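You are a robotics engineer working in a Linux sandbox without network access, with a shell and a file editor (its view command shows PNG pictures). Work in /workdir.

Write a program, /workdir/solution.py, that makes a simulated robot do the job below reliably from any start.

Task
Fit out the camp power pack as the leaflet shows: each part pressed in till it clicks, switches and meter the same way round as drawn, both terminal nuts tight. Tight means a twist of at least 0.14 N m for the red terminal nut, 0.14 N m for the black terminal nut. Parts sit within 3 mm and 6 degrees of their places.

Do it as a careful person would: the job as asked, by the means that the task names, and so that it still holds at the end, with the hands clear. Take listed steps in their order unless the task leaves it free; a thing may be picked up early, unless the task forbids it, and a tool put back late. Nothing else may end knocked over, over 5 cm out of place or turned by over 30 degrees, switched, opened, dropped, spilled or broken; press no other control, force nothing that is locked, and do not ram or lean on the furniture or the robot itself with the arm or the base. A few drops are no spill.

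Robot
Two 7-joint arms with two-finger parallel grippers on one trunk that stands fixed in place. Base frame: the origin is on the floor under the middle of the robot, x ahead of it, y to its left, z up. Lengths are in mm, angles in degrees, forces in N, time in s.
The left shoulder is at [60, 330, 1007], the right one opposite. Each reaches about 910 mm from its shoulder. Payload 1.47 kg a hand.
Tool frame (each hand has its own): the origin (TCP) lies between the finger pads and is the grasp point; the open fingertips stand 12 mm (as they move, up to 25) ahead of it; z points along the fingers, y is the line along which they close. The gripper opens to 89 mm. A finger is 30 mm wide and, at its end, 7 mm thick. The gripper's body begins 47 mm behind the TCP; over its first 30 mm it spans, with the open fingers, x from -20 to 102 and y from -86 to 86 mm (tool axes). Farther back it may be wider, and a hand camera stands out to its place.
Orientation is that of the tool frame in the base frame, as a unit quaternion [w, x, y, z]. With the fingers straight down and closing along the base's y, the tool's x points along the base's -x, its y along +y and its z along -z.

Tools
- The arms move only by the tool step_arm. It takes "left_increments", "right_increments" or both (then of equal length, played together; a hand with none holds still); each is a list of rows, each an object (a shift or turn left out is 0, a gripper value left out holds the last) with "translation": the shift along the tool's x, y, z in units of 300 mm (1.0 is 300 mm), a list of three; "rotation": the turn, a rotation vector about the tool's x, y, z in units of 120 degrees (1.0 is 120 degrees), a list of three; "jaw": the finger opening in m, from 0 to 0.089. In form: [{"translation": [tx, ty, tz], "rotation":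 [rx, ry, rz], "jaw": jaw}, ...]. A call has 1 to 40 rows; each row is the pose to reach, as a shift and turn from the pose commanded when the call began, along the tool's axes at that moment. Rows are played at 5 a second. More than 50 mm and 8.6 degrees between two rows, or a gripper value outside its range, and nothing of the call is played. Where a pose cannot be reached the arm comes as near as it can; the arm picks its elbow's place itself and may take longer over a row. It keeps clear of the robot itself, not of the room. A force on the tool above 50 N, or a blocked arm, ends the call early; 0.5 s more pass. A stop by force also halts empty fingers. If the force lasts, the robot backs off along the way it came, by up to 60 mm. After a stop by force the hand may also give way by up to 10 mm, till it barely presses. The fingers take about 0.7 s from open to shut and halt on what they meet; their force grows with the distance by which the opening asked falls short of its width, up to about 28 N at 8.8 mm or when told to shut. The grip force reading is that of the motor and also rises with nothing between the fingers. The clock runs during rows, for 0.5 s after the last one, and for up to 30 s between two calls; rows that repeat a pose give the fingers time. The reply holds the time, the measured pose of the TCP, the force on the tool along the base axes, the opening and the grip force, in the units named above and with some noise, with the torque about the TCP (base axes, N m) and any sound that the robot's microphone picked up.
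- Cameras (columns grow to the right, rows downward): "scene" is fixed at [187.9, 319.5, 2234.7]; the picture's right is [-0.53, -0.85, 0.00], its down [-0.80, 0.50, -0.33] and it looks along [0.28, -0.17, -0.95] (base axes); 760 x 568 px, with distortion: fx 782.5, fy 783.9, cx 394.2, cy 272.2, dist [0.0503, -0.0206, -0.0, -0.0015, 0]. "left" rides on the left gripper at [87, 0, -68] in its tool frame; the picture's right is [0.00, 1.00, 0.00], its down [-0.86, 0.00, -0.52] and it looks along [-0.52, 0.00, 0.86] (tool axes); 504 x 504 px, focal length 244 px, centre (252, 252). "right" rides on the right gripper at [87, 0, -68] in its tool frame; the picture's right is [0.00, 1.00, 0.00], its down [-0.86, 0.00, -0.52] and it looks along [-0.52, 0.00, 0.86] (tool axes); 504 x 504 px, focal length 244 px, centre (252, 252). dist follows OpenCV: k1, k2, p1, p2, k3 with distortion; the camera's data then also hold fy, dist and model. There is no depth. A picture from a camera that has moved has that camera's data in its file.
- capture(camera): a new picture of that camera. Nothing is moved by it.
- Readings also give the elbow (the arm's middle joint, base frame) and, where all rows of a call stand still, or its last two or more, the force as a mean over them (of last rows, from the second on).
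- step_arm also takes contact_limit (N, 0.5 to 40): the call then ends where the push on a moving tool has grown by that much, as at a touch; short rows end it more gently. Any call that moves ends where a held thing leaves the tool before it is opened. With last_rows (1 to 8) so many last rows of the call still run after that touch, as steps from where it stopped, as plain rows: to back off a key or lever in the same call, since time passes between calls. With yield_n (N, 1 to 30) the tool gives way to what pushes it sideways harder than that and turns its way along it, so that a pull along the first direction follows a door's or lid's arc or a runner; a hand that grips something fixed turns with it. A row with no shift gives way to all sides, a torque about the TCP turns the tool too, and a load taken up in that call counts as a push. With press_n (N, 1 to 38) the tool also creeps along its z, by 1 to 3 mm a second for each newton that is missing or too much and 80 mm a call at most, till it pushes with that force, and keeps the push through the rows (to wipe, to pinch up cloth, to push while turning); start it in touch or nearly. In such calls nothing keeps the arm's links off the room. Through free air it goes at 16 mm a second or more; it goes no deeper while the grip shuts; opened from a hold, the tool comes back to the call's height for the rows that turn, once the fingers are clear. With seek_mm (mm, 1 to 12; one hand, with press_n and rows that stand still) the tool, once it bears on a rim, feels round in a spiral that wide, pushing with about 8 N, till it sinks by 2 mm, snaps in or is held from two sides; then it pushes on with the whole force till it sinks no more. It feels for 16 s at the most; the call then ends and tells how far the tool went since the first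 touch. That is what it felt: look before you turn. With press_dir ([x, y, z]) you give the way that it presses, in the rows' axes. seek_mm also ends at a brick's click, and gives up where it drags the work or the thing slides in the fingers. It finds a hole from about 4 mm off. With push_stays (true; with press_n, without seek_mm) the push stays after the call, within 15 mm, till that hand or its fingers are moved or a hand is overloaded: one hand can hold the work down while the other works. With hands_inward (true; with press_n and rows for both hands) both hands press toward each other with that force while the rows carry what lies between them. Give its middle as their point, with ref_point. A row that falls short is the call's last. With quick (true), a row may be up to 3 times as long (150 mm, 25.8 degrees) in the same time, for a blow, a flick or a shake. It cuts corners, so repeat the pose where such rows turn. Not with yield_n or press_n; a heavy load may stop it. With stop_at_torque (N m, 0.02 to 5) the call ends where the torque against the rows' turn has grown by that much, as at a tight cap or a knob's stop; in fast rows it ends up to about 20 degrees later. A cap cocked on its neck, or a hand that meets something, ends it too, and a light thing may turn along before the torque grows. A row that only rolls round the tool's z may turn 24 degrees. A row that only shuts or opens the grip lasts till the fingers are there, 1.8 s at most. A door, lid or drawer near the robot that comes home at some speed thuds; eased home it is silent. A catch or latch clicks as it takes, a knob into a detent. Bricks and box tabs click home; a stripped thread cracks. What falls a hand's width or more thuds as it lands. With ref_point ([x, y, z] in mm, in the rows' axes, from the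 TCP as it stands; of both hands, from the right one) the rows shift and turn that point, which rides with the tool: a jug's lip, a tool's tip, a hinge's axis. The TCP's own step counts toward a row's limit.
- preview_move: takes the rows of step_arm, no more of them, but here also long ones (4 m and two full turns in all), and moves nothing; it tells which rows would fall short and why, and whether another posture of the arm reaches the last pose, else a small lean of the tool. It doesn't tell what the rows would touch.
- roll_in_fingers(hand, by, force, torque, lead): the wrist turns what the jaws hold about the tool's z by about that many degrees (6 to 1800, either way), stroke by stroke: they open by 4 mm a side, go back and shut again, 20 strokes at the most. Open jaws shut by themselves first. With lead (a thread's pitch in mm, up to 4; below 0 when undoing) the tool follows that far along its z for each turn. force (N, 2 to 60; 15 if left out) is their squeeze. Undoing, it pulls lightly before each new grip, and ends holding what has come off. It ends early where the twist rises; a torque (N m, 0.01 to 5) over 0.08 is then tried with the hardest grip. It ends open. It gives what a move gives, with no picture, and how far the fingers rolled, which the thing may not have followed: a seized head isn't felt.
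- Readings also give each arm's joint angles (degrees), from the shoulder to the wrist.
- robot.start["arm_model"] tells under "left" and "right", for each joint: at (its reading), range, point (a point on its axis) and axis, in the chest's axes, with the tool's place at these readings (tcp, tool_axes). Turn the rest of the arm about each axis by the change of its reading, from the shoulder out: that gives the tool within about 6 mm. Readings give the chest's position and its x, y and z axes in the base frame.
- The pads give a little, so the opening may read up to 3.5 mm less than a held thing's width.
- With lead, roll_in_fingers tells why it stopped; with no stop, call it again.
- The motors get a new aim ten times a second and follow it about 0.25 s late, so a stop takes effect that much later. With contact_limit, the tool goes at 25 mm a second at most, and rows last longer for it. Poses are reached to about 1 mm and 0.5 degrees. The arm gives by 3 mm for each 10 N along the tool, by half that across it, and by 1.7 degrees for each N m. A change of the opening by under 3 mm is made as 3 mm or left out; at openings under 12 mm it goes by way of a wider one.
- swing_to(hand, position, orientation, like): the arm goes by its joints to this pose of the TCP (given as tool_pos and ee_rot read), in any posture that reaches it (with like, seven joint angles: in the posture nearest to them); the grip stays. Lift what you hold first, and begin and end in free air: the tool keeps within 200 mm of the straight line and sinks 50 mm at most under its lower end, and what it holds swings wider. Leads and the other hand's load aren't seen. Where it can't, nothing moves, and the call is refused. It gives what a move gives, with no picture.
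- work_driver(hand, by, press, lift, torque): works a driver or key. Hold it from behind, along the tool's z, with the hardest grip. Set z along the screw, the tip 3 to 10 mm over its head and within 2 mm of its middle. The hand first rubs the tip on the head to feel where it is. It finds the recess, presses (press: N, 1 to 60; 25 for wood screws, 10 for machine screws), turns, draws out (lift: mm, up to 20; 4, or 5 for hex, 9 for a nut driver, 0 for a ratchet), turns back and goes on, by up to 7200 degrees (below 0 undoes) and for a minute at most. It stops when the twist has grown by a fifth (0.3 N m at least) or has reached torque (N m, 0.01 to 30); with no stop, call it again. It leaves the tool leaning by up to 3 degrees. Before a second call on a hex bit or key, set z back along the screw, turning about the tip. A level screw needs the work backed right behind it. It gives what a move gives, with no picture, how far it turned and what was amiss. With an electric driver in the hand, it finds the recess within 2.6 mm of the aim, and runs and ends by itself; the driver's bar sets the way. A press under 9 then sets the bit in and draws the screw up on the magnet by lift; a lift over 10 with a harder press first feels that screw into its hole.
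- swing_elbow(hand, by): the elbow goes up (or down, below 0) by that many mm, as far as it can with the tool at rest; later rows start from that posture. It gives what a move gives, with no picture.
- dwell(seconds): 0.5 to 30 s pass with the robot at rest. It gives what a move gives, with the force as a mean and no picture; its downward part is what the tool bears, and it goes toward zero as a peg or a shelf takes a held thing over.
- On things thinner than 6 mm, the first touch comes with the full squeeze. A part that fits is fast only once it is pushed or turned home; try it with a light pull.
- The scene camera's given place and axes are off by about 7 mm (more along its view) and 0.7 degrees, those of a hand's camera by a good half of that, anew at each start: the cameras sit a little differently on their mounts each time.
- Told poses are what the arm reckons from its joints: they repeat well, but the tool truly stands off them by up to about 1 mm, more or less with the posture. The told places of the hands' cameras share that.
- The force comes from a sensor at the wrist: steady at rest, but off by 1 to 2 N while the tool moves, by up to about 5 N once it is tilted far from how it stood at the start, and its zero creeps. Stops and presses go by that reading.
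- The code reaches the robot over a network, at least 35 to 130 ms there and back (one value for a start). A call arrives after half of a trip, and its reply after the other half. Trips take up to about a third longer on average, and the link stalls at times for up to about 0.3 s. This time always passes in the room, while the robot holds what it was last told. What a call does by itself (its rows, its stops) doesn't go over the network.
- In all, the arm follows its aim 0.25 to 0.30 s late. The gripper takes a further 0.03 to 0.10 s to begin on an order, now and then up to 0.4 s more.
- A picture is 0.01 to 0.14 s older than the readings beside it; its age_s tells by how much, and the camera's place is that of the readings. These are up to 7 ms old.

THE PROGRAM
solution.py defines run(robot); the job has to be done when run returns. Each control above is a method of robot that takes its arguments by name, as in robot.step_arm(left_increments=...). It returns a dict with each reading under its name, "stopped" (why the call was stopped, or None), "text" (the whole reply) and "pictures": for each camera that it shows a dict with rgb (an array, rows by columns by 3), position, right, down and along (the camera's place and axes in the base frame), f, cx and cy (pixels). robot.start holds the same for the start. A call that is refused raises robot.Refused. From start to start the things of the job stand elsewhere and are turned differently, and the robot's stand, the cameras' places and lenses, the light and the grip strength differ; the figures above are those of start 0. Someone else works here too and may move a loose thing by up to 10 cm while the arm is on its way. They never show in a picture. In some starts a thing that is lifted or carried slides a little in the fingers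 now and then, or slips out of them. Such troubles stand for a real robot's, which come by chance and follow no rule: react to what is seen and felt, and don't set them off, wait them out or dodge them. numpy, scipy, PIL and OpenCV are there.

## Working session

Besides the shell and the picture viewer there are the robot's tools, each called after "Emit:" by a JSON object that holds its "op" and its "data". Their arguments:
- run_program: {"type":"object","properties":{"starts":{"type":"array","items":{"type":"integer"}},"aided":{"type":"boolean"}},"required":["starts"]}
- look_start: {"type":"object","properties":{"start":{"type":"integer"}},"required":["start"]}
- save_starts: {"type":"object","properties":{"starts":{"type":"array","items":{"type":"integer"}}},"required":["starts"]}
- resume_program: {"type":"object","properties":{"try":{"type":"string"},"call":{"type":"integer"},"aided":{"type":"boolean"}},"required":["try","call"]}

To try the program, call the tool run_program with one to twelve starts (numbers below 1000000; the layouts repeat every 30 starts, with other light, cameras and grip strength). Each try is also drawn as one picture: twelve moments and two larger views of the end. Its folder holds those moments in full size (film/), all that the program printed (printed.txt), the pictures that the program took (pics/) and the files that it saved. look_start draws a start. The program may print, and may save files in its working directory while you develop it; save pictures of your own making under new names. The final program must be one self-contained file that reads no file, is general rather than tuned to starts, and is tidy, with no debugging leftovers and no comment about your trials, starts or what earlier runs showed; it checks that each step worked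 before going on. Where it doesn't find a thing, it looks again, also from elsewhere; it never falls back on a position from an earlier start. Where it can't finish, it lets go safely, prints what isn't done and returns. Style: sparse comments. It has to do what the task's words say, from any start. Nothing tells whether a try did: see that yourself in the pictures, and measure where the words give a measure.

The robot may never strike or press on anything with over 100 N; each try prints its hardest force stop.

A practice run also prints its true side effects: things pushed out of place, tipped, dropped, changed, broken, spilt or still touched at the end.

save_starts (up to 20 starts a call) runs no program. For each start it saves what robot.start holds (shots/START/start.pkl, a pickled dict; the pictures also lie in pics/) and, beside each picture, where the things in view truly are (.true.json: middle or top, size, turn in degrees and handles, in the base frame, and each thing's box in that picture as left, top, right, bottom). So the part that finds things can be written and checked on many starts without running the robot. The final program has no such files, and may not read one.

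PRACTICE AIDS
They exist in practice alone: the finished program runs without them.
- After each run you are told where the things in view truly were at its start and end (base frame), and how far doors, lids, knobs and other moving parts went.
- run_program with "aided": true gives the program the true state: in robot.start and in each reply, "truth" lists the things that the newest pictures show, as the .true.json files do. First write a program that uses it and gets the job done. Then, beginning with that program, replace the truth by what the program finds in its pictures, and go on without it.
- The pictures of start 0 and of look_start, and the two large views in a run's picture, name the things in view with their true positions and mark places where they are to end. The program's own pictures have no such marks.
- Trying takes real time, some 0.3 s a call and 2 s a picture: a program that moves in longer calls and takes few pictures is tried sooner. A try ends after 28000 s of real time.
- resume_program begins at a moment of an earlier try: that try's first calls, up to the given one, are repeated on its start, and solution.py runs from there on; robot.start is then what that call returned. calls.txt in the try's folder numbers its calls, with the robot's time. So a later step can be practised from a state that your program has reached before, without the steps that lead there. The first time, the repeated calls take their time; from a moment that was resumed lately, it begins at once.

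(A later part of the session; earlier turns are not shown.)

Emit:
{"op": "run_program", "data": {"starts": [80,81,82,83,84,85,86,87,88,89]}}

```text
start 80: the program ran to its end; ended at 2044 s after 1258 calls; force stops 0; side effects: none; picture: runs/034_start80/film.png
truly, at the start (base frame, mm): yellow blade fuse middle [446.0, 218.0, 744.0], turned -62.0 degrees; yellow blade fuse middle [750.0, 373.0, 744.0], turned -72.0 degrees; green blade fuse middle [402.0, 160.0, 744.0], turned 63.0 degrees; orange blade fuse middle [457.0, 122.0, 744.0], turned 8.0 degrees; red blade fuse middle [579.0, 257.0, 744.0], turned -175.0 degrees; blue blade fuse middle [563.0, 323.0, 744.0], turned 8.0 degrees; blue switch module middle [462.0, 59.0, 751.0], turned -70.0 degrees; yellow switch module middle [417.0, 409.0, 751.0], turned 111.0 degrees; green switch module middle [570.0, 473.0, 751.0], turned 74.0 degrees; red switch module middle [591.0, 555.0, 751.0], turned -114.0 degrees; lighter outlet middle [461.0, -155.0, 754.0], turned 121.0 degrees; lighter outlet middle [456.0, -369.0, 754.0], turned 41.0 degrees; usb outlet middle [462.0, -252.0, 754.0], turned -163.0 degrees; volt meter middle [418.0, -1.0, 754.0], turned 65.0 degrees; grey relay middle [607.0, -180.0, 754.0], turned 32.0 degrees; grey relay middle [555.0, -262.0, 754.0], turned 128.0 degrees
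truly, at the end (base frame, mm): yellow blade fuse middle [543.0, 149.0, 824.0], turned -90.0 degrees; yellow blade fuse middle [543.0, 180.0, 824.0], turned 89.0 degrees; green blade fuse middle [543.0, 118.0, 824.0], turned -90.0 degrees; orange blade fuse middle [543.0, 87.0, 824.0], turned -90.0 degrees; red blade fuse middle [543.0, 56.0, 824.0], turned 90.0 degrees; blue blade fuse middle [543.0, 25.0, 824.0], turned 90.0 degrees; blue switch module middle [611.0, 180.0, 823.0], turned -90.0 degrees; yellow switch module middle [611.0, 135.0, 824.0], turned -90.0 degrees; green switch module middle [611.0, 90.0, 823.0], turned -90.0 degrees; red switch module middle [611.0, 45.0, 823.0], turned -90.0 degrees; lighter outlet middle [673.0, 180.0, 823.0], turned -163.0 degrees; lighter outlet middle [673.0, 130.0, 822.0], turned -124.0 degrees; usb outlet middle [673.0, 80.0, 823.0], turned 90.0 degrees; volt meter middle [673.0, 30.0, 823.0], turned -90.0 degrees; grey relay middle [611.0, -65.0, 832.0], turned -90.0 degrees; grey relay middle [611.0, -10.0, 832.0], turned 0.0 degrees
red nut: the fingers did not close as expected on the red nut
yellow fuse: the arm refused the swing
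All parts are fitted.
real time 2662

start 81: the program ran to its end; ended at 2056 s after 1215 calls; force stops 1, the hardest at 50 N; side effects: none; picture: runs/034_start81/film.png
truly, at the start (base frame, mm): yellow blade fuse middle [309.0, 346.0, 744.0], turned 7.0 degrees; yellow blade fuse middle [404.0, 578.0, 744.0], turned -76.0 degrees; green blade fuse middle [583.0, 638.0, 744.0], turned -51.0 degrees; orange blade fuse middle [447.0, 688.0, 744.0], turned 51.0 degrees; red blade fuse middle [291.0, 21.0, 744.0], turned -139.0 degrees; blue blade fuse middle [285.0, 501.0, 744.0], turned -42.0 degrees; blue switch module middle [430.0, 406.0, 751.0], turned -164.0 degrees; yellow switch module middle [492.0, 593.0, 751.0], turned -57.0 degrees; green switch module middle [608.0, 324.0, 751.0], turned 104.0 degrees; red switch module middle [446.0, 480.0, 751.0], turned -94.0 degrees; lighter outlet middle [561.0, -316.0, 754.0], turned -18.0 degrees; lighter outlet middle [289.0, 248.0, 754.0], turned -78.0 degrees; usb outlet middle [388.0, -118.0, 754.0], turned -179.0 degrees; volt meter middle [488.0, -102.0, 754.0], turned 14.0 degrees; grey relay middle [316.0, -34.0, 754.0], turned -179.0 degrees; grey relay middle [514.0, -5.0, 754.0], turned 99.0 degrees
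truly, at the end (base frame, mm): yellow blade fuse middle [393.0, 299.0, 824.0], turned -90.0 degrees; yellow blade fuse middle [393.0, 330.0, 824.0], turned -90.0 degrees; green blade fuse middle [393.0, 268.0, 824.0], turned 90.0 degrees; orange blade fuse middle [393.0, 237.0, 824.0], turned 90.0 degrees; red blade fuse middle [393.0, 206.0, 824.0], turned 90.0 degrees; blue blade fuse middle [393.0, 175.0, 824.0], turned 90.0 degrees; blue switch module middle [461.0, 330.0, 824.0], turned -91.0 degrees; yellow switch module middle [461.0, 285.0, 823.0], turned -90.0 degrees; green switch module middle [461.0, 240.0, 824.0], turned -90.0 degrees; red switch module middle [461.0, 195.0, 824.0], turned -90.0 degrees; lighter outlet middle [523.0, 280.0, 823.0], turned -79.0 degrees; lighter outlet middle [523.0, 330.0, 823.0], turned 90.0 degrees; usb outlet middle [523.0, 230.0, 823.0], turned 90.0 degrees; volt meter middle [523.0, 180.0, 823.0], turned -90.0 degrees; grey relay middle [461.0, 140.0, 833.0], turned 180.0 degrees; grey relay middle [461.0, 85.0, 832.0], turned -90.0 degrees
blue switch: the blue switch turned in the fingers
blue switch: the blue switch slid in the fingers
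All parts are fitted.
real time 2678

start 82: the program ran to its end; ended at 2272 s after 1407 calls; force stops 0; side effects: none; picture: runs/034_start82/film.png
truly, at the start (base frame, mm): yellow blade fuse middle [683.0, 408.0, 744.0], turned -20.0 degrees; yellow blade fuse middle [488.0, 453.0, 744.0], turned -22.0 degrees; green blade fuse middle [810.0, 163.0, 744.0], turned 44.0 degrees; orange blade fuse middle [468.0, 226.0, 744.0], turned 71.0 degrees; red blade fuse middle [600.0, 382.0, 744.0], turned -135.0 degrees; blue blade fuse middle [496.0, 121.0, 744.0], turned -59.0 degrees; blue switch module middle [468.0, 338.0, 751.0], turned 132.0 degrees; yellow switch module middle [639.0, 307.0, 751.0], turned 47.0 degrees; green switch module middle [643.0, 492.0, 751.0], turned 57.0 degrees; red switch module middle [585.0, 585.0, 751.0], turned 57.0 degrees; lighter outlet middle [512.0, -48.0, 754.0], turned -2.0 degrees; lighter outlet middle [826.0, -196.0, 754.0], turned 48.0 degrees; usb outlet middle [493.0, -401.0, 754.0], turned -109.0 degrees; volt meter middle [654.0, -187.0, 754.0], turned -58.0 degrees; grey relay middle [488.0, 44.0, 754.0], turned 170.0 degrees; grey relay middle [556.0, -465.0, 754.0], turned 23.0 degrees
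truly, at the end (base frame, mm): yellow blade fuse middle [593.0, 180.0, 824.0], turned 90.0 degrees; yellow blade fuse middle [593.0, 149.0, 824.0], turned 90.0 degrees; green blade fuse middle [593.0, 118.0, 824.0], turned 90.0 degrees; orange blade fuse middle [593.0, 87.0, 824.0], turned 91.0 degrees; red blade fuse middle [593.0, 56.0, 824.0], turned 90.0 degrees; blue blade fuse middle [593.0, 25.0, 824.0], turned 90.0 degrees; blue switch module middle [661.0, 180.0, 824.0], turned -91.0 degrees; yellow switch module middle [661.0, 135.0, 823.0], turned -90.0 degrees; green switch module middle [661.0, 90.0, 823.0], turned -89.0 degrees; red switch module middle [661.0, 45.0, 823.0], turned -90.0 degrees; lighter outlet middle [723.0, 180.0, 823.0], turned 158.0 degrees; lighter outlet middle [723.0, 130.0, 823.0], turned -163.0 degrees; usb outlet middle [723.0, 80.0, 823.0], turned 90.0 degrees; volt meter middle [723.0, 30.0, 823.0], turned -90.0 degrees; grey relay middle [661.0, -65.0, 832.0], turned -90.0 degrees; grey relay middle [661.0, -10.0, 832.0], turned 0.0 degrees
blue switch: the arm refused the swing
blue switch: the fingers did not close as expected on the blue switch
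yellow switch: the arm refused the swing
yellow switch: the yellow switch slid in the fingers
yellow fuse: the arm refused the swing
All parts are fitted.
real time 2844

start 83: the program ran to its end; ended at 2180 s after 1386 calls; force stops 0; side effects: none; picture: runs/034_start83/film.png
truly, at the start (base frame, mm): yellow blade fuse middle [867.0, 389.0, 744.0], turned 97.0 degrees; yellow blade fuse middle [752.0, 176.0, 744.0], turned -176.0 degrees; green blade fuse middle [540.0, 175.0, 744.0], turned -113.0 degrees; orange blade fuse middle [530.0, 323.0, 744.0], turned -175.0 degrees; red blade fuse middle [555.0, 85.0, 744.0], turned -22.0 degrees; blue blade fuse middle [701.0, 230.0, 744.0], turned 146.0 degrees; blue switch module middle [693.0, 395.0, 751.0], turned 0.0 degrees; yellow switch module middle [668.0, 155.0, 751.0], turned -158.0 degrees; green switch module middle [604.0, 400.0, 751.0], turned 63.0 degrees; red switch module middle [530.0, 269.0, 751.0], turned 114.0 degrees; lighter outlet middle [599.0, -610.0, 754.0], turned -140.0 degrees; lighter outlet middle [556.0, -34.0, 754.0], turned -106.0 degrees; usb outlet middle [556.0, -318.0, 754.0], turned 36.0 degrees; volt meter middle [766.0, -359.0, 754.0], turned 122.0 degrees; grey relay middle [536.0, -106.0, 754.0], turned 119.0 degrees; grey relay middle [560.0, -189.0, 754.0], turned 30.0 degrees
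truly, at the end (base frame, mm): yellow blade fuse middle [643.0, -1.0, 824.0], turned -90.0 degrees; yellow blade fuse middle [643.0, 30.0, 824.0], turned 90.0 degrees; green blade fuse middle [643.0, -32.0, 824.0], turned 90.0 degrees; orange blade fuse middle [643.0, -63.0, 824.0], turned 89.0 degrees; red blade fuse middle [643.0, -94.0, 824.0], turned 90.0 degrees; blue blade fuse middle [643.0, -125.0, 824.0], turned 90.0 degrees; blue switch module middle [711.0, 30.0, 823.0], turned -90.0 degrees; yellow switch module middle [711.0, -15.0, 823.0], turned -91.0 degrees; green switch module middle [711.0, -60.0, 823.0], turned -90.0 degrees; red switch module middle [711.0, -105.0, 824.0], turned -91.0 degrees; lighter outlet middle [773.0, -20.0, 823.0], turned 133.0 degrees; lighter outlet middle [773.0, 30.0, 823.0], turned -152.0 degrees; usb outlet middle [773.0, -70.0, 823.0], turned -90.0 degrees; volt meter middle [773.0, -120.0, 823.0], turned -90.0 degrees; grey relay middle [711.0, -160.0, 832.0], turned 90.0 degrees; grey relay middle [711.0, -215.0, 832.0], turned 91.0 degrees
blue switch: the arm refused the swing
yellow switch: the arm refused the swing
red switch: the arm refused the swing
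yellow fuse: the yellow fuse slipped out of the fingers
clear cover: the clear cover slipped out of the fingers
All parts are fitted.
real time 2842

start 84: the program ran to its end; ended at 1983 s after 1224 calls; force stops 0; side effects: none; picture: runs/034_start84/film.png
truly, at the start (base frame, mm): yellow blade fuse middle [608.0, 255.0, 744.0], turned 70.0 degrees; yellow blade fuse middle [624.0, 312.0, 744.0], turned 87.0 degrees; green blade fuse middle [819.0, 190.0, 744.0], turned -74.0 degrees; orange blade fuse middle [633.0, 384.0, 744.0], turned -66.0 degrees; red blade fuse middle [728.0, 281.0, 744.0], turned 157.0 degrees; blue blade fuse middle [472.0, 194.0, 744.0], turned -7.0 degrees; blue switch module middle [689.0, 223.0, 751.0], turned 107.0 degrees; yellow switch module middle [506.0, 92.0, 751.0], turned -66.0 degrees; green switch module middle [649.0, 523.0, 751.0], turned -21.0 degrees; red switch module middle [836.0, -2.0, 751.0], turned -176.0 degrees; lighter outlet middle [678.0, -254.0, 754.0], turned -46.0 degrees; lighter outlet middle [503.0, 6.0, 754.0], turned -87.0 degrees; usb outlet middle [626.0, -372.0, 754.0], turned -35.0 degrees; volt meter middle [501.0, -401.0, 754.0], turned -116.0 degrees; grey relay middle [550.0, -201.0, 754.0], turned -55.0 degrees; grey relay middle [799.0, -344.0, 754.0], turned -164.0 degrees
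truly, at the end (base frame, mm): yellow blade fuse middle [593.0, 99.0, 824.0], turned 90.0 degrees; yellow blade fuse middle [593.0, 130.0, 824.0], turned 90.0 degrees; green blade fuse middle [593.0, 68.0, 824.0], turned 90.0 degrees; orange blade fuse middle [593.0, 37.0, 824.0], turned 90.0 degrees; red blade fuse middle [593.0, 6.0, 824.0], turned 90.0 degrees; blue blade fuse middle [593.0, -25.0, 824.0], turned -90.0 degrees; blue switch module middle [661.0, 130.0, 823.0], turned -91.0 degrees; yellow switch module middle [661.0, 85.0, 823.0], turned -90.0 degrees; green switch module middle [661.0, 40.0, 823.0], turned -91.0 degrees; red switch module middle [661.0, -5.0, 824.0], turned -90.0 degrees; lighter outlet middle [723.0, 80.0, 823.0], turned -77.0 degrees; lighter outlet middle [723.0, 130.0, 823.0], turned -101.0 degrees; usb outlet middle [723.0, 30.0, 823.0], turned -90.0 degrees; volt meter middle [723.0, -20.0, 823.0], turned -90.0 degrees; grey relay middle [661.0, -115.0, 832.0], turned -91.0 degrees; grey relay middle [661.0, -60.0, 832.0], turned -90.0 degrees
blue switch: the blue switch slid in the fingers
All parts are fitted.
real time 2516

start 85: the program ran to its end; ended at 1790 s after 1100 calls; force stops 1, the hardest at 50 N; side effects: none; picture: runs/034_start85/film.png
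truly, at the start (base frame, mm): yellow blade fuse middle [551.0, 498.0, 744.0], turned 37.0 degrees; yellow blade fuse middle [577.0, 305.0, 744.0], turned -125.0 degrees; green blade fuse middle [453.0, 55.0, 744.0], turned -67.0 degrees; orange blade fuse middle [442.0, 132.0, 744.0], turned -169.0 degrees; red blade fuse middle [441.0, 192.0, 744.0], turned -88.0 degrees; blue blade fuse middle [636.0, 331.0, 744.0], turned -41.0 degrees; blue switch module middle [792.0, 463.0, 751.0], turned -37.0 degrees; yellow switch module middle [687.0, 467.0, 751.0], turned -114.0 degrees; green switch module middle [590.0, 393.0, 751.0], turned 0.0 degrees; red switch module middle [819.0, 402.0, 751.0], turned 132.0 degrees; lighter outlet middle [481.0, -400.0, 754.0], turned -14.0 degrees; lighter outlet middle [683.0, -261.0, 754.0], turned -103.0 degrees; usb outlet middle [464.0, -217.0, 754.0], turned -158.0 degrees; volt meter middle [565.0, -255.0, 754.0], turned -138.0 degrees; grey relay middle [607.0, -324.0, 754.0], turned 84.0 degrees; grey relay middle [747.0, -226.0, 754.0], turned 144.0 degrees
truly, at the end (base frame, mm): yellow blade fuse middle [543.0, 130.0, 824.0], turned 89.0 degrees; yellow blade fuse middle [543.0, 99.0, 824.0], turned 91.0 degrees; green blade fuse middle [543.0, 68.0, 824.0], turned 90.0 degrees; orange blade fuse middle [543.0, 37.0, 824.0], turned -90.0 degrees; red blade fuse middle [543.0, 6.0, 824.0], turned -90.0 degrees; blue blade fuse middle [543.0, -25.0, 824.0], turned 90.0 degrees; blue switch module middle [611.0, 130.0, 823.0], turned -90.0 degrees; yellow switch module middle [611.0, 85.0, 823.0], turned -89.0 degrees; green switch module middle [611.0, 40.0, 823.0], turned -90.0 degrees; red switch module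 middle [611.0, -5.0, 823.0], turned -91.0 degrees; lighter outlet middle [673.0, 80.0, 823.0], turned -122.0 degrees; lighter outlet middle [673.0, 130.0, 823.0], turned -117.0 degrees; usb outlet middle [673.0, 30.0, 823.0], turned -90.0 degrees; volt meter middle [673.0, -20.0, 823.0], turned -90.0 degrees; grey relay middle [611.0, -60.0, 832.0], turned 0.0 degrees; grey relay middle [611.0, -115.0, 832.0], turned 180.0 degrees
red switch: the red switch slid in the fingers
All parts are fitted.
real time 2304

start 86: the program ran to its end; ended at 2168 s after 1364 calls; force stops 0; side effects: none; picture: runs/034_start86/film.png
truly, at the start (base frame, mm): yellow blade fuse middle [798.0, 490.0, 744.0], turned -147.0 degrees; yellow blade fuse middle [763.0, 568.0, 744.0], turned 132.0 degrees; green blade fuse middle [622.0, 377.0, 744.0], turned 116.0 degrees; orange blade fuse middle [479.0, 403.0, 744.0], turned -20.0 degrees; red blade fuse middle [619.0, 445.0, 744.0], turned 151.0 degrees; blue blade fuse middle [499.0, 633.0, 744.0], turned 120.0 degrees; blue switch module middle [795.0, 368.0, 751.0], turned -122.0 degrees; yellow switch module middle [632.0, 506.0, 751.0], turned 151.0 degrees; green switch module middle [494.0, 250.0, 751.0], turned 6.0 degrees; red switch module middle [478.0, 185.0, 751.0], turned -44.0 degrees; lighter outlet middle [499.0, -168.0, 754.0], turned -102.0 degrees; lighter outlet middle [499.0, 109.0, 754.0], turned 138.0 degrees; usb outlet middle [764.0, -363.0, 754.0], turned -144.0 degrees; volt meter middle [549.0, -282.0, 754.0], turned 136.0 degrees; grey relay middle [610.0, -122.0, 754.0], turned 91.0 degrees; grey relay middle [613.0, -291.0, 754.0], turned 72.0 degrees
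truly, at the end (base frame, mm): yellow blade fuse middle [593.0, 230.0, 824.0], turned 90.0 degrees; yellow blade fuse middle [593.0, 199.0, 824.0], turned 90.0 degrees; green blade fuse middle [593.0, 168.0, 824.0], turned 90.0 degrees; orange blade fuse middle [593.0, 137.0, 824.0], turned 90.0 degrees; red blade fuse middle [593.0, 106.0, 824.0], turned 91.0 degrees; blue blade fuse middle [593.0, 75.0, 824.0], turned 90.0 degrees; blue switch module middle [661.0, 230.0, 823.0], turned -90.0 degrees; yellow switch module middle [661.0, 185.0, 823.0], turned -90.0 degrees; green switch module middle [661.0, 140.0, 823.0], turned -90.0 degrees; red switch module middle [661.0, 95.0, 824.0], turned -90.0 degrees; lighter outlet middle [723.0, 230.0, 823.0], turned -73.0 degrees; lighter outlet middle [723.0, 180.0, 823.0], turned 107.0 degrees; usb outlet middle [723.0, 130.0, 823.0], turned -90.0 degrees; volt meter middle [723.0, 80.0, 823.0], turned -90.0 degrees; grey relay middle [661.0, -15.0, 832.0], turned 180.0 degrees; grey relay middle [661.0, 40.0, 832.0], turned 0.0 degrees
red fuse: the fingers did not close as expected on the red fuse
All parts are fitted.
real time 2833

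start 87: the program ran to its end; ended at 2135 s after 1263 calls; force stops 1, the hardest at 50 N; side effects: none; picture: runs/034_start87/film.png
truly, at the start (base frame, mm): yellow blade fuse middle [661.0, 520.0, 744.0], turned 9.0 degrees; yellow blade fuse middle [515.0, 489.0, 744.0], turned -24.0 degrees; green blade fuse middle [459.0, 148.0, 744.0], turned -22.0 degrees; orange blade fuse middle [633.0, 350.0, 744.0], turned -121.0 degrees; red blade fuse middle [640.0, 414.0, 744.0], turned 88.0 degrees; blue blade fuse middle [649.0, 266.0, 744.0], turned -35.0 degrees; blue switch module middle [623.0, 203.0, 751.0], turned 92.0 degrees; yellow switch module middle [486.0, 349.0, 751.0], turned -63.0 degrees; green switch module middle [490.0, 68.0, 751.0], turned 95.0 degrees; red switch module middle [504.0, 122.0, 751.0], turned -161.0 degrees; lighter outlet middle [493.0, -169.0, 754.0], turned -28.0 degrees; lighter outlet middle [838.0, -408.0, 754.0], turned 171.0 degrees; usb outlet middle [591.0, -400.0, 754.0], turned 0.0 degrees; volt meter middle [651.0, -353.0, 754.0], turned -103.0 degrees; grey relay middle [484.0, -73.0, 754.0], turned -166.0 degrees; grey relay middle [683.0, -290.0, 754.0], turned -86.0 degrees
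truly, at the end (base frame, mm): yellow blade fuse middle [593.0, 130.0, 824.0], turned 90.0 degrees; yellow blade fuse middle [593.0, 99.0, 824.0], turned 90.0 degrees; green blade fuse middle [593.0, 68.0, 824.0], turned 91.0 degrees; orange blade fuse middle [593.0, 37.0, 824.0], turned 90.0 degrees; red blade fuse middle [593.0, 6.0, 824.0], turned 90.0 degrees; blue blade fuse middle [593.0, -25.0, 824.0], turned 91.0 degrees; blue switch module middle [661.0, 130.0, 823.0], turned -90.0 degrees; yellow switch module middle [661.0, 85.0, 823.0], turned -90.0 degrees; green switch module middle [661.0, 40.0, 823.0], turned -90.0 degrees; red switch module middle [660.0, -5.0, 823.0], turned -90.0 degrees; lighter outlet middle [723.0, 130.0, 823.0], turned -48.0 degrees; lighter outlet middle [723.0, 80.0, 823.0], turned -132.0 degrees; usb outlet middle [723.0, 30.0, 823.0], turned -89.0 degrees; volt meter middle [723.0, -20.0, 823.0], turned -90.0 degrees; grey relay middle [661.0, -60.0, 832.0], turned -1.0 degrees; grey relay middle [661.0, -115.0, 832.0], turned -91.0 degrees
white volt meter: the fingers did not close as expected on the white volt meter
All parts are fitted.
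real time 2938

start 88: the program ran to its end; ended at 1934 s after 1169 calls; force stops 1, the hardest at 50 N; side effects: none; picture: runs/034_start88/film.png
truly, at the start (base frame, mm): yellow blade fuse middle [408.0, 161.0, 744.0], turned 87.0 degrees; yellow blade fuse middle [657.0, 542.0, 744.0], turned 77.0 degrees; green blade fuse middle [626.0, 310.0, 744.0], turned 28.0 degrees; orange blade fuse middle [510.0, 396.0, 744.0], turned -139.0 degrees; red blade fuse middle [519.0, 497.0, 744.0], turned 80.0 degrees; blue blade fuse middle [397.0, 221.0, 744.0], turned 154.0 degrees; blue switch module middle [367.0, 438.0, 751.0], turned -122.0 degrees; yellow switch module middle [542.0, 641.0, 751.0], turned 44.0 degrees; green switch module middle [415.0, 105.0, 751.0], turned -165.0 degrees; red switch module middle [657.0, 490.0, 751.0], turned 81.0 degrees; lighter outlet middle [492.0, -224.0, 754.0], turned -20.0 degrees; lighter outlet middle [398.0, -91.0, 754.0], turned 115.0 degrees; usb outlet middle [598.0, -113.0, 754.0], turned -163.0 degrees; volt meter middle [403.0, -20.0, 754.0], turned 119.0 degrees; grey relay middle [477.0, -103.0, 754.0], turned -42.0 degrees; grey relay middle [668.0, -115.0, 754.0], turned 115.0 degrees
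truly, at the end (base frame, mm): yellow blade fuse middle [493.0, 199.0, 824.0], turned -91.0 degrees; yellow blade fuse middle [493.0, 230.0, 824.0], turned 90.0 degrees; green blade fuse middle [493.0, 168.0, 824.0], turned 90.0 degrees; orange blade fuse middle [493.0, 137.0, 824.0], turned 90.0 degrees; red blade fuse middle [493.0, 106.0, 824.0], turned 91.0 degrees; blue blade fuse middle [493.0, 75.0, 824.0], turned -90.0 degrees; blue switch module middle [561.0, 230.0, 823.0], turned -90.0 degrees; yellow switch module middle [561.0, 185.0, 823.0], turned -91.0 degrees; green switch module middle [561.0, 140.0, 823.0], turned -90.0 degrees; red switch module middle [561.0, 95.0, 823.0], turned -90.0 degrees; lighter outlet middle [623.0, 230.0, 823.0], turned 11.0 degrees; lighter outlet middle [623.0, 180.0, 823.0], turned 54.0 degrees; usb outlet middle [623.0, 130.0, 823.0], turned -90.0 degrees; volt meter middle [623.0, 80.0, 823.0], turned -90.0 degrees; grey relay middle [561.0, -15.0, 832.0], turned -179.0 degrees; grey relay middle [561.0, 40.0, 832.0], turned 180.0 degrees
yellow fuse: the yellow fuse slipped out of the fingers
All parts are fitted.
real time 2635

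start 89: the program ran to its end; ended at 2027 s after 1242 calls; force stops 0; side effects: none; picture: runs/034_start89/film.png
truly, at the start (base frame, mm): yellow blade fuse middle [405.0, 138.0, 744.0], turned 56.0 degrees; yellow blade fuse middle [371.0, 267.0, 744.0], turned -94.0 degrees; green blade fuse middle [385.0, 355.0, 744.0], turned 110.0 degrees; orange blade fuse middle [527.0, 437.0, 744.0], turned -160.0 degrees; red blade fuse middle [503.0, 248.0, 744.0], turned 180.0 degrees; blue blade fuse middle [422.0, 512.0, 744.0], turned -2.0 degrees; blue switch module middle [727.0, 442.0, 751.0], turned 28.0 degrees; yellow switch module middle [645.0, 447.0, 751.0], turned 111.0 degrees; green switch module middle [382.0, 431.0, 751.0], turned 165.0 degrees; red switch module middle [479.0, 502.0, 751.0], turned 143.0 degrees; lighter outlet middle [714.0, -388.0, 754.0], turned 76.0 degrees; lighter outlet middle [394.0, -268.0, 754.0], turned -9.0 degrees; usb outlet middle [491.0, -452.0, 754.0], turned 68.0 degrees; volt meter middle [681.0, -272.0, 754.0], turned 20.0 degrees; grey relay middle [715.0, -18.0, 754.0], turned 92.0 degrees; grey relay middle [523.0, -234.0, 754.0], turned 87.0 degrees
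truly, at the end (base frame, mm): yellow blade fuse middle [493.0, 99.0, 824.0], turned -90.0 degrees; yellow blade fuse middle [493.0, 130.0, 824.0], turned 89.0 degrees; green blade fuse middle [493.0, 68.0, 824.0], turned 89.0 degrees; orange blade fuse middle [493.0, 37.0, 824.0], turned 90.0 degrees; red blade fuse middle [493.0, 6.0, 824.0], turned 90.0 degrees; blue blade fuse middle [493.0, -25.0, 824.0], turned 90.0 degrees; blue switch module middle [561.0, 130.0, 824.0], turned -90.0 degrees; yellow switch module middle [561.0, 85.0, 823.0], turned -89.0 degrees; green switch module middle [561.0, 40.0, 823.0], turned -91.0 degrees; red switch module middle [561.0, -5.0, 824.0], turned -90.0 degrees; lighter outlet middle [623.0, 80.0, 823.0], turned 148.0 degrees; lighter outlet middle [623.0, 130.0, 823.0], turned 61.0 degrees; usb outlet middle [623.0, 30.0, 823.0], turned 90.0 degrees; volt meter middle [623.0, -20.0, 823.0], turned -90.0 degrees; grey relay middle [561.0, -115.0, 832.0], turned -90.0 degrees; grey relay middle [561.0, -60.0, 832.0], turned 179.0 degrees
grey relay: the grey relay slid in the fingers
grey relay: the grey relay slid in the fingers
All parts are fitted.
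real time 2642
```

```bash
cd /workdir; for r in runs/034_*; do echo $r snaps $(grep -c snap $r/trace.txt) crash $(grep -c CRASH $r/trace.txt) $(grep -E "^LOW" $r/trace.txt | cut -d' ' -f2) $(awk '/twist/{t=$2} /^LOW/{print t}' $r/trace.txt) refused $(grep -c REFUSED $r/trace.txt); done; for r in runs/033_*; do echo -n "$(grep -c REFUSED $r/trace.txt) "; done; echo; grep -h REFUSED runs/034_*/trace.txt | sort | uniq -c; grep -B8 -A0 "TROUBLE.*refused the swing" runs/034_start8[023]/trace.txt | grep -v REFUSED | cut -d- -f2- | cut -c1-150
```

```text
runs/034_start80 snaps 18 crash 0 True True 0.41 0.28 refused 9
runs/034_start81 snaps 18 crash 0 True True 0.44 0.46 refused 1
runs/034_start82 snaps 18 crash 0 True True 0.39 0.47 refused 17
runs/034_start83 snaps 18 crash 0 True True 0.30 0.46 refused 20
runs/034_start84 snaps 18 crash 0 True True 0.27 0.27 refused 7
runs/034_start85 snaps 18 crash 0 True True 0.25 0.40 refused 5
runs/034_start86 snaps 18 crash 0 True True 0.41 0.45 refused 4
runs/034_start87 snaps 18 crash 0 True True 0.29 0.47 refused 6
runs/034_start88 snaps 18 crash 0 True True 0.30 0.39 refused 5
runs/034_start89 snaps 18 crash 0 True True 0.32 0.37 refused 3
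2 2 5 4 4 9 15 0 4 5 
     77 REFUSED swing_to it found no way there; nothing moved
FIT
   839 [1390|1712] swing l  p=[248.7, 610.1, 1059.9] f=[0.3, 0.0, 0.0] o=36.8/0.1 q=[-55, -28, -1, 128, 0, 80, 0]  
   840 [1392|1714]  r  p=[592.6, 242.9, 949.0] f=[-0.7, 0.1, 0.3] o=8.7/27.4 q=[27, 50, 23, 65, 27, 41, 22]  
runs/034_start80/trace.txt:TROUBLE in fit: the arm refused the swing
-
FIT
   553 [945|1152] swing l  p=[249.9, 610.3, 1060.1] f=[0.6, -0.1, -0.8] o=33.9/0.3 q=[-56, -27, 0, 128, 0, 80, 0]  
   554 [946|1153]  r  p=[585.4, 250.2, 947.0] f=[-0.1, 0.6, -0.7] o=24.2/27.6 q=[34, 50, 14, 60, 26, 47, 30]  
runs/034_start82/trace.txt:TROUBLE in fit: the arm refused the swing
-
FIT
   636 [1084|1285] swing l  p=[251.7, 610.0, 1059.9] f=[0.3, -0.4, -0.8] o=33.9/0.0 q=[-55, -27, 0, 128, 0, 80, 0]  
   637 [1086|1286]  r  p=[585.6, 248.6, 949.6] f=[-0.2, 0.2, -0.2] o=24.2/27.6 q=[34, 50, 14, 61, 26, 46, 30]  
runs/034_start82/trace.txt:TROUBLE in fit: the arm refused the swing
-
FIT
   926 [1559|1911] swing l  p=[251.2, 609.7, 1060.1] f=[1.0, -0.6, -0.5] o=36.7/0.1 q=[-55, -27, -1, 128, 0, 80, 0]  
   927 [1560|1912]  r  p=[590.2, 240.8, 951.2] f=[-0.8, 0.6, 0.0] o=9.4/28.1 q=[26, 49, 24, 67, 27, 40, 21]  
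runs/034_start82/trace.txt:TROUBLE in fit: the arm refused the swing
-
FIT
   513 [834|1007] swing l  p=[251.0, 609.5, 1060.2] f=[0.1, 0.4, 0.2] o=33.9/0.1 q=[-55, -28, 0, 128, 0, 80, 0]  
   514 [835|1008]  r  p=[590.0, 250.9, 916.1] f=[-0.8, -0.7, 1.7] o=24.0/27.7 q=[30, 54, 21, 61, 20, 43, 31]  
runs/034_start83/trace.txt:TROUBLE in fit: the arm refused the swing
-
FIT
   583 [937|1115] swing l  p=[249.0, 609.8, 1059.7] f=[0.1, 0.3, 0.0] o=33.9/0.1 q=[-55, -28, 0, 128, 0, 80, 0]  
   584 [939|1116]  r  p=[594.8, 245.0, 946.1] f=[-1.2, -0.7, 1.4] o=24.0/27.9 q=[31, 49, 16, 64, 32, 42, 20]  
runs/034_start83/trace.txt:TROUBLE in fit: the arm refused the swing
-
FIT
   705 [1119|1317] swing l  p=[249.3, 610.3, 1060.5] f=[0.5, 0.7, 0.5] o=33.9/0.1 q=[-56, -27, 0, 128, 0, 80, 0]  
   706 [1120|1318]  r  p=[600.4, 245.1, 913.7] f=[-0.9, -0.6, 1.1] o=32.0/28.1 q=[30, 54, 18, 60, 24, 43, 113]  
runs/034_start83/trace.txt:TROUBLE in fit: the arm refused the swing
```

```bash
cd /workdir; cat dev/log.py; grep -n "swing" runs/034_start83/calls.txt | sed -n 1,3p | cut -c1-300
```

```text
import pickle, time
LOG = []
T0 = time.time()
_call = Body.call
TRACE = open("trace.txt", "w", buffering=1)
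CALLS = [0]
np.set_printoptions(suppress=True, precision=2, linewidth=200)


def note(*a):
    print(*a, file=TRACE)


def _logged(self, name, **arguments):
    try:
        reply = _call(self, name, **arguments)
    except self.robot.Refused as e:
        note("REFUSED", name, e)
        raise
    CALLS[0] += 1
    if name == "capture":
        picture = dict(reply["pictures"][arguments["camera"]])
        picture["rgb"] = cv2.imencode(".png", picture["rgb"])[1].tobytes()
        LOG.append((arguments["camera"], picture, {k: v for k, v in self.now.items() if k not in ("pictures", "text")}))
        note(f"   {CALLS[0]} picture #{len(LOG) - 1} {arguments['camera']}")
    elif name != "dwell":
        hand = arguments.get("hand") or ("left" if "left_increments" in arguments else "right")
        extra = {k: v for k, v in arguments.items() if not k.endswith("increments") and k not in ("hand", "camera", "position", "orientation", "like", "press_dir")}
        text = [l for l in reply.get("text", "").splitlines() if not l.startswith(("left", "right", "time_s", "chest", "truth", "stop"))]
        rest = {k: v for k, v in reply.items() if not k.startswith(("left_", "right_", "time_s", "chest", "truth", "text", "pictures", "stopped"))}
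        note(f"   {CALLS[0]} [{self.now['time_s']:.0f}|{time.time() - T0:.0f}] {'' if name == 'step_arm' else name[:5]} {hand[0]} {extra or ''} p={self.now[hand + '_tool_pos']} f={self.now[hand + '_ft_force']} "
             f"o={self.now[hand + '_opening']}/{self.now[hand + '_gripper_force']} q={np.round(self.joints(hand)).astype(int).tolist()} {'TOUCH' if 'as much as was asked' in (reply['stopped'] or '') else reply['stopped'] or ''} {' | '.join(text)[:500]}")
    return reply


Body.call = _logged


def save_log():
    pickle.dump(LOG, open("log.pkl", "wb"))
    print("real time", round(time.time() - T0))
2:2 4.9 s swing_to
3:3 8.4 s swing_to
4:4 13.9 s swing_to
```

```bash
cd /workdir; grep -B12 -A9 "TROUBLE.*refused the swing" runs/034_start83/trace.txt | head -48 | cut -c1-150; echo; for r in runs/034_*; do grep -B1 -A2 REFUSED $r/trace.txt | awk '/REFUSED/{n++; if(n==1) before=prev; next} n>0 && /p=/{match(before,/ [lr]  p=\[[^]]*\]/); a=substr(before,RSTART,RLENGTH); match(before,/q=\[[^]]*\]/); qa=substr(before,RSTART,RLENGTH); match($0,/p=\[[^]]*\]/); b=substr($0,RSTART,RLENGTH); match($0,/q=\[[^]]*\]/); print n,a,qa,"->",b,substr($0,RSTART,RLENGTH); n=0} /^--/{n=0} {prev=$0}'; done | head -50
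```

```text
   509 [827|1000]  r {'contact_limit': 5.0} p=[590.2, 251.1, 870.4] f=[-1.1, -0.4, 2.1] o=36.5/0.1 q=[30, 57, 21, 62, 21, 38, 28]  
   510 [828|1001]  r  p=[590.1, 251.4, 870.8] f=[-1.0, 0.3, 2.8] o=24.0/28.3 q=[30, 57, 22, 62, 21, 38, 28]  
   511 [830|1003]  l  p=[601.7, 296.0, 845.7] f=[-0.2, -0.5, 1.3] o=33.9/0.0 q=[-16, 28, 7, 105, 41, 62, 37]  
   512 [832|1004]  l  p=[601.2, 344.5, 903.9] f=[-0.3, -0.6, 1.2] o=33.9/0.1 q=[-20, 25, 4, 99, 38, 73, 39]  
FIT
   513 [834|1007] swing l  p=[251.0, 609.5, 1060.2] f=[0.1, 0.4, 0.2] o=33.9/0.1 q=[-55, -28, 0, 128, 0, 80, 0]  
   514 [835|1008]  r  p=[590.0, 250.9, 916.1] f=[-0.8, -0.7, 1.7] o=24.0/27.7 q=[30, 54, 21, 61, 20, 43, 31]  
REFUSED swing_to it found no way there; nothing moved
REFUSED swing_to it found no way there; nothing moved
REFUSED swing_to it found no way there; nothing moved
REFUSED swing_to it found no way there; nothing moved
REFUSED swing_to it found no way there; nothing moved
TROUBLE in fit: the arm refused the swing
RECOVER
SET_ASIDE
LAY_DOWN
REFUSED swing_to it found no way there; nothing moved
   515 [838|1012] swing r  p=[555.6, 148.1, 878.7] f=[-0.4, 0.1, 0.9] o=24.0/27.5 q=[36, 38, 9, 82, -1, 46, -33]  
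   516 [840|1014] swing r  p=[543.2, -3.2, 883.2] f=[-0.2, 0.9, 0.3] o=24.0/28.1 q=[44, 22, -6, 104, -20, 48, -98]  
   517 [841|1016]  r  p=[542.2, -2.4, 837.1] f=[0.1, 0.8, 0.3] o=24.0/27.9 q=[44, 26, -6, 107, -22, 42, -95]  
   519 picture #42 right
LOCATE 0 [ 0.3 -0.2  0.1] [-0.   0.2  0. ]
--
   579 [930|1107]  r {'contact_limit': 5.0} p=[594.5, 245.3, 869.4] f=[-0.6, -0.6, 2.3] o=36.0/0.0 q=[31, 55, 18, 66, 34, 35, 14]  
   580 [931|1108]  r  p=[594.5, 245.3, 869.4] f=[-1.3, 0.8, 2.8] o=24.0/27.6 q=[31, 55, 18, 67, 34, 35, 14]  
   581 [932|1110]  l  p=[599.7, 294.7, 849.6] f=[0.2, -0.6, 1.2] o=33.9/0.1 q=[-20, 30, 10, 104, 43, 65, -139]  
   582 [934|1111]  l  p=[599.8, 347.7, 903.4] f=[-0.3, -0.6, 1.1] o=33.9/0.1 q=[-24, 27, 8, 98, 40, 75, -138]  
FIT
   583 [937|1115] swing l  p=[249.0, 609.8, 1059.7] f=[0.1, 0.3, 0.0] o=33.9/0.1 q=[-55, -28, 0, 128, 0, 80, 0]  
   584 [939|1116]  r  p=[594.8, 245.0, 946.1] f=[-1.2, -0.7, 1.4] o=24.0/27.9 q=[31, 49, 16, 64, 32, 42, 20]  
REFUSED swing_to it found no way there; nothing moved
REFUSED swing_to it found no way there; nothing moved
REFUSED swing_to it found no way there; nothing moved
REFUSED swing_to it found no way there; nothing moved
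REFUSED swing_to it found no way there; nothing moved
TROUBLE in fit: the arm refused the swing
RECOVER
SET_ASIDE
LAY_DOWN
REFUSED swing_to it found no way there; nothing moved
   585 [941|1120] swing r  p=[560.0, 142.4, 896.2] f=[-0.4, -0.8, 1.1] o=24.0/27.3 q=[35, 36, 8, 84, 8, 46, -41]  
   586 [943|1123] swing r  p=[542.0, -2.8, 883.3] f=[0.2, 0.7, 0.5] o=24.0/27.9 q=[41, 23, -4, 102, -12, 51, -105]  
   587 [944|1124]  r  p=[541.6, -1.1, 836.9] f=[-0.4, 0.7, 0.5] o=24.0/28.2 q=[41, 27, -4, 104, -13, 45, -103]  
   589 picture #49 right
LOCATE 0 [-0.4 -0.1  0.1] [-0.  -0.1  0.1]
--
   701 [1112|1309]  r {'contact_limit': 5.0} p=[600.2, 245.3, 866.4] f=[-1.0, -0.6, 2.0] o=44.0/0.0 q=[30, 58, 20, 62, 25, 38, 110]  
   702 [1113|1310]  r  p=[600.0, 245.3, 866.4] f=[-1.6, -0.6, 1.7] o=32.0/27.6 q=[30, 58, 20, 62, 25, 38, 110]  

1  r  p=[209.7, -552.1, 1340.1] q=[-53, -14, -2, 63, 0, 131, 1] -> p=[465.6, -350.1, 1334.0] q=[-11, -10, 4, 69, 6, 103, -8]
1  l  p=[249.3, 610.3, 1060.2] q=[-55, -28, -1, 128, 0, 80, 0] -> p=[606.7, 179.0, 910.9] q=[38, 46, 4, 66, 7, 49, 52]
1  l  p=[211.3, 551.7, 1339.8] q=[-50, -14, -4, 63, -1, 130, 2] -> p=[449.0, 331.9, 1324.8] q=[-20, -10, 5, 71, 22, 108, -30]
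1  l  p=[599.6, -242.4, 919.6] q=[30, 52, 17, 65, 36, 40, 15] -> p=[556.5, -177.2, 907.4] q=[34, 42, 10, 72, 17, 54, -17]
1  l  p=[589.9, 631.4, 914.6] q=[-30, 29, 1, 86, 0, 65, -80] -> p=[732.1, 216.7, 904.3] q=[-1, 37, 7, 81, 21, 52, 8]
1  l  p=[210.7, 552.2, 1338.5] q=[-50, -14, -4, 63, -2, 131, 2] -> p=[448.5, 333.0, 1324.1] q=[-20, -10, 4, 72, 22, 108, -30]
1  l  p=[598.1, -237.9, 920.2] q=[25, 50, 22, 72, 52, 35, -2] -> p=[574.9, -185.8, 908.5] q=[30, 46, 12, 68, 25, 54, -27]
1   -> p=[555.6, 148.1, 878.7] q=[36, 38, 9, 82, -1, 46, -33]
1   -> p=[560.0, 142.4, 896.2] q=[35, 36, 8, 84, 8, 46, -41]
1  r  p=[583.5, 250.6, 915.3] q=[43, 46, 6, 72, 8, 30, -20] -> p=[673.5, 102.5, 909.0] q=[30, 48, 4, 62, 9, 52, 44]
1  r  p=[210.0, -553.0, 1340.3] q=[-53, -13, -2, 62, -1, 131, 1] -> p=[444.6, -334.5, 1324.6] q=[-22, -11, 5, 73, 23, 108, 14]
1  r  p=[598.8, 238.6, 948.7] q=[25, 48, 22, 71, 50, 37, 1] -> p=[643.5, 46.9, 935.2] q=[18, 36, 11, 79, 25, 52, -39]
1  l  p=[249.2, 610.3, 1059.9] q=[-55, -27, -1, 128, 0, 80, 0] -> p=[613.3, 152.2, 901.1] q=[36, 44, 4, 71, 11, 48, -57]
1  r  p=[613.3, 152.2, 901.1] q=[36, 44, 4, 71, 11, 48, -57] -> p=[634.4, 140.2, 904.7] q=[39, 46, 1, 65, -4, 51, -94]
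1  l  p=[211.5, 551.9, 1340.3] q=[-52, -13, -2, 62, -1, 131, 1] -> p=[452.0, 344.4, 1333.0] q=[-11, -14, 3, 74, 8, 101, -10]
1  r  p=[210.2, -551.7, 1339.6] q=[-52, -14, -2, 63, 0, 130, 1] -> p=[435.3, -362.1, 1333.1] q=[-11, -13, 1, 72, 7, 106, 79]
1  l  p=[251.2, 609.7, 1059.6] q=[-55, -27, 0, 128, 0, 80, 1] -> p=[633.0, 116.8, 913.2] q=[30, 41, 7, 74, 10, 46, 44]
1  l  p=[741.1, -79.7, 1027.3] q=[19, 47, 10, 56, 36, 49, 87] -> p=[783.3, 283.2, 1018.5] q=[-16, 43, 14, 60, 35, 67, -6]
1  r  p=[249.3, -609.9, 1060.1] q=[-56, -28, 0, 128, 0, 80, 0] -> p=[574.7, -206.3, 904.9] q=[29, 50, 15, 66, 30, 53, -30]
1  r  p=[210.3, -552.1, 1339.8] q=[-52, -14, -2, 63, -1, 131, 1] -> p=[435.6, -362.0, 1333.8] q=[-11, -13, 1, 71, 7, 106, 79]
1  l  p=[249.8, 610.0, 1059.8] q=[-55, -27, 0, 128, 0, 80, 0] -> p=[606.6, 160.6, 914.7] q=[34, 42, 7, 72, 10, 46, 48]
1  l  p=[249.2, 609.7, 1060.0] q=[-55, -28, 0, 128, 0, 80, 0] -> p=[605.4, 134.1, 909.6] q=[28, 45, 12, 67, 12, 57, 29]
1  l  p=[250.9, 610.0, 1060.2] q=[-55, -27, -1, 128, 0, 80, 0] -> p=[597.9, 121.7, 912.2] q=[31, 43, 6, 69, 17, 59, 24]
1  l  p=[210.2, 553.0, 1341.6] q=[-51, -13, -4, 62, -1, 131, 1] -> p=[447.9, 334.4, 1328.0] q=[-21, -10, 5, 70, 22, 108, -30]
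1  l  p=[211.9, 550.7, 1339.9] q=[-52, -14, -2, 63, 0, 131, 1] -> p=[454.9, 347.3, 1334.1] q=[-8, -10, 2, 69, 5, 104, -8]
1  l  p=[210.9, 552.5, 1340.6] q=[-52, -13, -2, 62, -1, 131, 1] -> p=[440.3, 362.3, 1334.7] q=[-11, -12, 1, 71, 7, 105, 79]
1  l  p=[599.1, -240.5, 923.0] q=[29, 52, 20, 62, 24, 42, 114] -> p=[626.4, -143.3, 908.5] q=[30, 48, 9, 62, 11, 55, 72]
1  l  p=[600.2, -239.5, 919.4] q=[25, 51, 22, 71, 52, 35, -2] -> p=[577.1, -163.3, 906.1] q=[29, 43, 12, 74, 25, 52, -30]
1  l  p=[249.6, 610.3, 1060.1] q=[-55, -27, 0, 128, 0, 80, 0] -> p=[614.1, 153.2, 902.3] q=[35, 44, 5, 70, 10, 48, -57]
1  r  p=[614.1, 153.2, 902.3] q=[35, 44, 5, 70, 10, 48, -57] -> p=[635.4, 140.6, 904.7] q=[39, 47, 2, 65, -4, 51, -93]
1  l  p=[249.5, 610.3, 1060.0] q=[-55, -28, -1, 128, 0, 80, 0] -> p=[617.8, 140.0, 910.9] q=[31, 46, 8, 66, 12, 55, -62]
1  r  p=[617.8, 140.0, 910.9] q=[31, 46, 8, 66, 12, 55, -62] -> p=[636.0, 114.4, 911.6] q=[34, 48, 4, 59, 1, 61, -101]
1  l  p=[210.1, 551.6, 1340.4] q=[-52, -14, -2, 63, -1, 131, 1] -> p=[451.5, 344.7, 1334.8] q=[-11, -14, 3, 74, 8, 101, -10]
1  l  p=[604.9, -232.3, 936.4] q=[21, 50, 25, 73, 67, 38, -12] -> p=[564.9, -206.3, 927.6] q=[28, 47, 15, 68, 34, 54, -32]
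1  l  p=[356.8, 419.0, 877.6] q=[-18, -18, -3, 150, 7, 56, -146] -> p=[591.2, 157.1, 913.1] q=[11, 16, 4, 108, 11, 51, -9]
1  l  p=[211.5, 551.8, 1339.9] q=[-53, -14, -2, 63, 0, 131, 1] -> p=[437.9, 325.9, 1323.1] q=[-25, -14, 6, 76, 28, 107, 11]
1  l  p=[437.9, 325.9, 1323.1] q=[-25, -14, 6, 76, 28, 107, 11] -> p=[455.1, 156.6, 1328.8] q=[-16, -14, 14, 82, 42, 97, 16]
1  l  p=[601.2, -239.2, 920.3] q=[26, 51, 22, 70, 49, 36, 0] -> p=[561.9, -161.6, 907.9] q=[30, 40, 12, 77, 23, 51, -27]
1  l  p=[211.3, 550.6, 1339.7] q=[-53, -14, -2, 63, 0, 131, 1] -> p=[443.1, 329.0, 1323.7] q=[-23, -12, 6, 74, 25, 108, 13]
1  l  p=[748.0, 451.7, 925.1] q=[-8, 42, -2, 67, -2, 62, 19] -> p=[715.6, 98.4, 919.9] q=[13, 37, 4, 78, 13, 51, 66]
1  l  p=[211.2, 552.6, 1340.5] q=[-53, -13, -2, 62, 0, 131, 1] -> p=[454.5, 325.2, 1323.0] q=[-24, -11, 6, 74, 27, 106, 11]
1  l  p=[454.5, 325.2, 1323.0] q=[-24, -11, 6, 74, 27, 106, 11] -> p=[476.0, 149.0, 1328.8] q=[-14, -10, 14, 80, 42, 94, 16]
```

```bash
cd /workdir/dev; grep -l "states.pkl" x_*.py; cat x_prev.py | head -30; cat x_base.py | head -40; grep -E "^STEP (6|7|8|9|10) " ../runs/034_start83/trace.txt;  grep -E "^STEP (12|13) " ../runs/034_start80/trace.txt
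```

```text
x_trace.py
def run(robot):
    m = Job(robot)
    m.park("right")
    try:
        m.park("left")
    except Trouble as e:
        print("park", e)
        for by in (60, 120):
            r = m.call("swing_elbow", hand="left", by=by); print(m.joints("left"), r["stopped"], m.now["left_elbow"])
        q, s = m.arms["left"].solve(m.tool("left"))
        try:
            r = m.swing("left", m.tool("left"), q[0]); print("swing", m.joints("left"), r["stopped"])
        except robot.Refused as e:
            print(e)
        return
    print(m.now["right_elbow"], m.joints("right"))
    def preview(hand, goal):
        start = m.tool(hand); back = inv(start); n = 40
        P = [blend(start, goal, k / n) for k in range(1, n + 1)]
        rows = [dict(translation=((back @ T)[:3, 3] / 300).tolist(), rotation=(turn_of((back @ T)[:3, :3]) / 120).tolist()) for T in P]
        r = robot.preview_move(**{hand + "_increments": rows})
        return r["text"], P
    q = np.array([65, 7, 11, 38, -2, 135, -17.])
    T = m.arms["left"].forward(q[None])[0][0]
    m.travel("left", pose(T[:3, :3], (420, 0, 1150)))
    for spot in ((244, -285, 900), (280, -285, 900), (320, -285, 900), (360, -330, 900), (250, -150, 900), (200, -100, 900), (200, 0, 900), (300, -450, 900), (250, -200, 1100), (250, -300, 1200)):
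        text, P = preview("left", pose(T[:3, :3], spot))
        print(spot, text[:420].replace("\n", " | "))
def lying(kind, xy, yaw, rest=0):
    T = kind.rests[rest]
    h = heading(T[:3, 2]) if abs(T[2, 2]) < 0.9 else 0
    return pose(rot(EZ, yaw - h), (*xy, TABLE)) @ T


def setup(robot):
    m = Mover(robot)
    m.cameras["left"].offset = np.array([-3.3138, -.051, 6.4029, .0052, .0027, -.0066])
    m.cameras["right"].offset = np.array([-.8258, -3.7159, 4.7645, -.0021, -.0032, -.0009])
    for c in m.cameras.values():
        c.grey = np.array([144, 143, 142.])
    w = m.world
    w.pack = pose(rot(EZ, -89.94), (404.6, -50, 825))
    P = dict(nut=Thing(NUT, "black", lying(NUT, (240, -443), 0)), lighter=Thing(LIGHTER, "black", lying(LIGHTER, (283, -355), 0)),
             usb=Thing(USB, "blue", lying(USB, (582, -478), 68)),
             fuse=Thing(FUSE, "red", lying(FUSE, (391, 191), 78)), switch=Thing(SWITCH, "green", lying(SWITCH, (366, 443), 163)),
             relay=Thing(RELAY, "grey", lying(RELAY, (401, -317), 176)), key=Thing(KEY, "red", lying(KEY, (511, -553.6), -29.3)),
             cover=Thing(COVER, "clear", lying(COVER, (463.6, 235.1), -83.8)), rack=Thing(RACK, "wood", lying(RACK, (299, 275), 90)),
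             block=Thing(BLOCK, "wood", lying(BLOCK, (470, -445), 0)))
    w.things = list(P.values())
    w.leaflet = pose(rot(EZ, -90) @ rot(EX, 52), (680, -50, 740))
    return m, P


def score(m, hand, poses, opening, skip, load=None):
    q, strain = m.arms[hand].solve(poses)
    room = m.room(hand, poses, q, opening, m.world.obstacles(skip), load)
    return q, np.where(room > 0.5, strain, np.inf)


def pick(m, hand, thing, grasps, syms):
    m.park(other(hand))
    opts = [(g, s) for g in grasps for s in syms]
    poses = np.array([thing.pose @ s @ g.pose for g, s in opts])
    q, cost = score(m, hand, poses, grasps[0].width + 14, thing)
    k = np.argmin(cost + [g.cost for g, s in opts])
    g, s = opts[k]
    thing.pose = thing.pose @ s
    note("PICK", thing, g.lean, g.area, cost[k], q[k])
STEP 6 blue switch call 488 t=794
STEP 7 yellow switch call 557 t=897
STEP 8 green switch call 639 t=1019
STEP 9 red switch call 679 t=1077
STEP 10 grey relay call 747 t=1188
STEP 12 yellow fuse call 814 t=1351
STEP 13 yellow fuse call 883 t=1470
```

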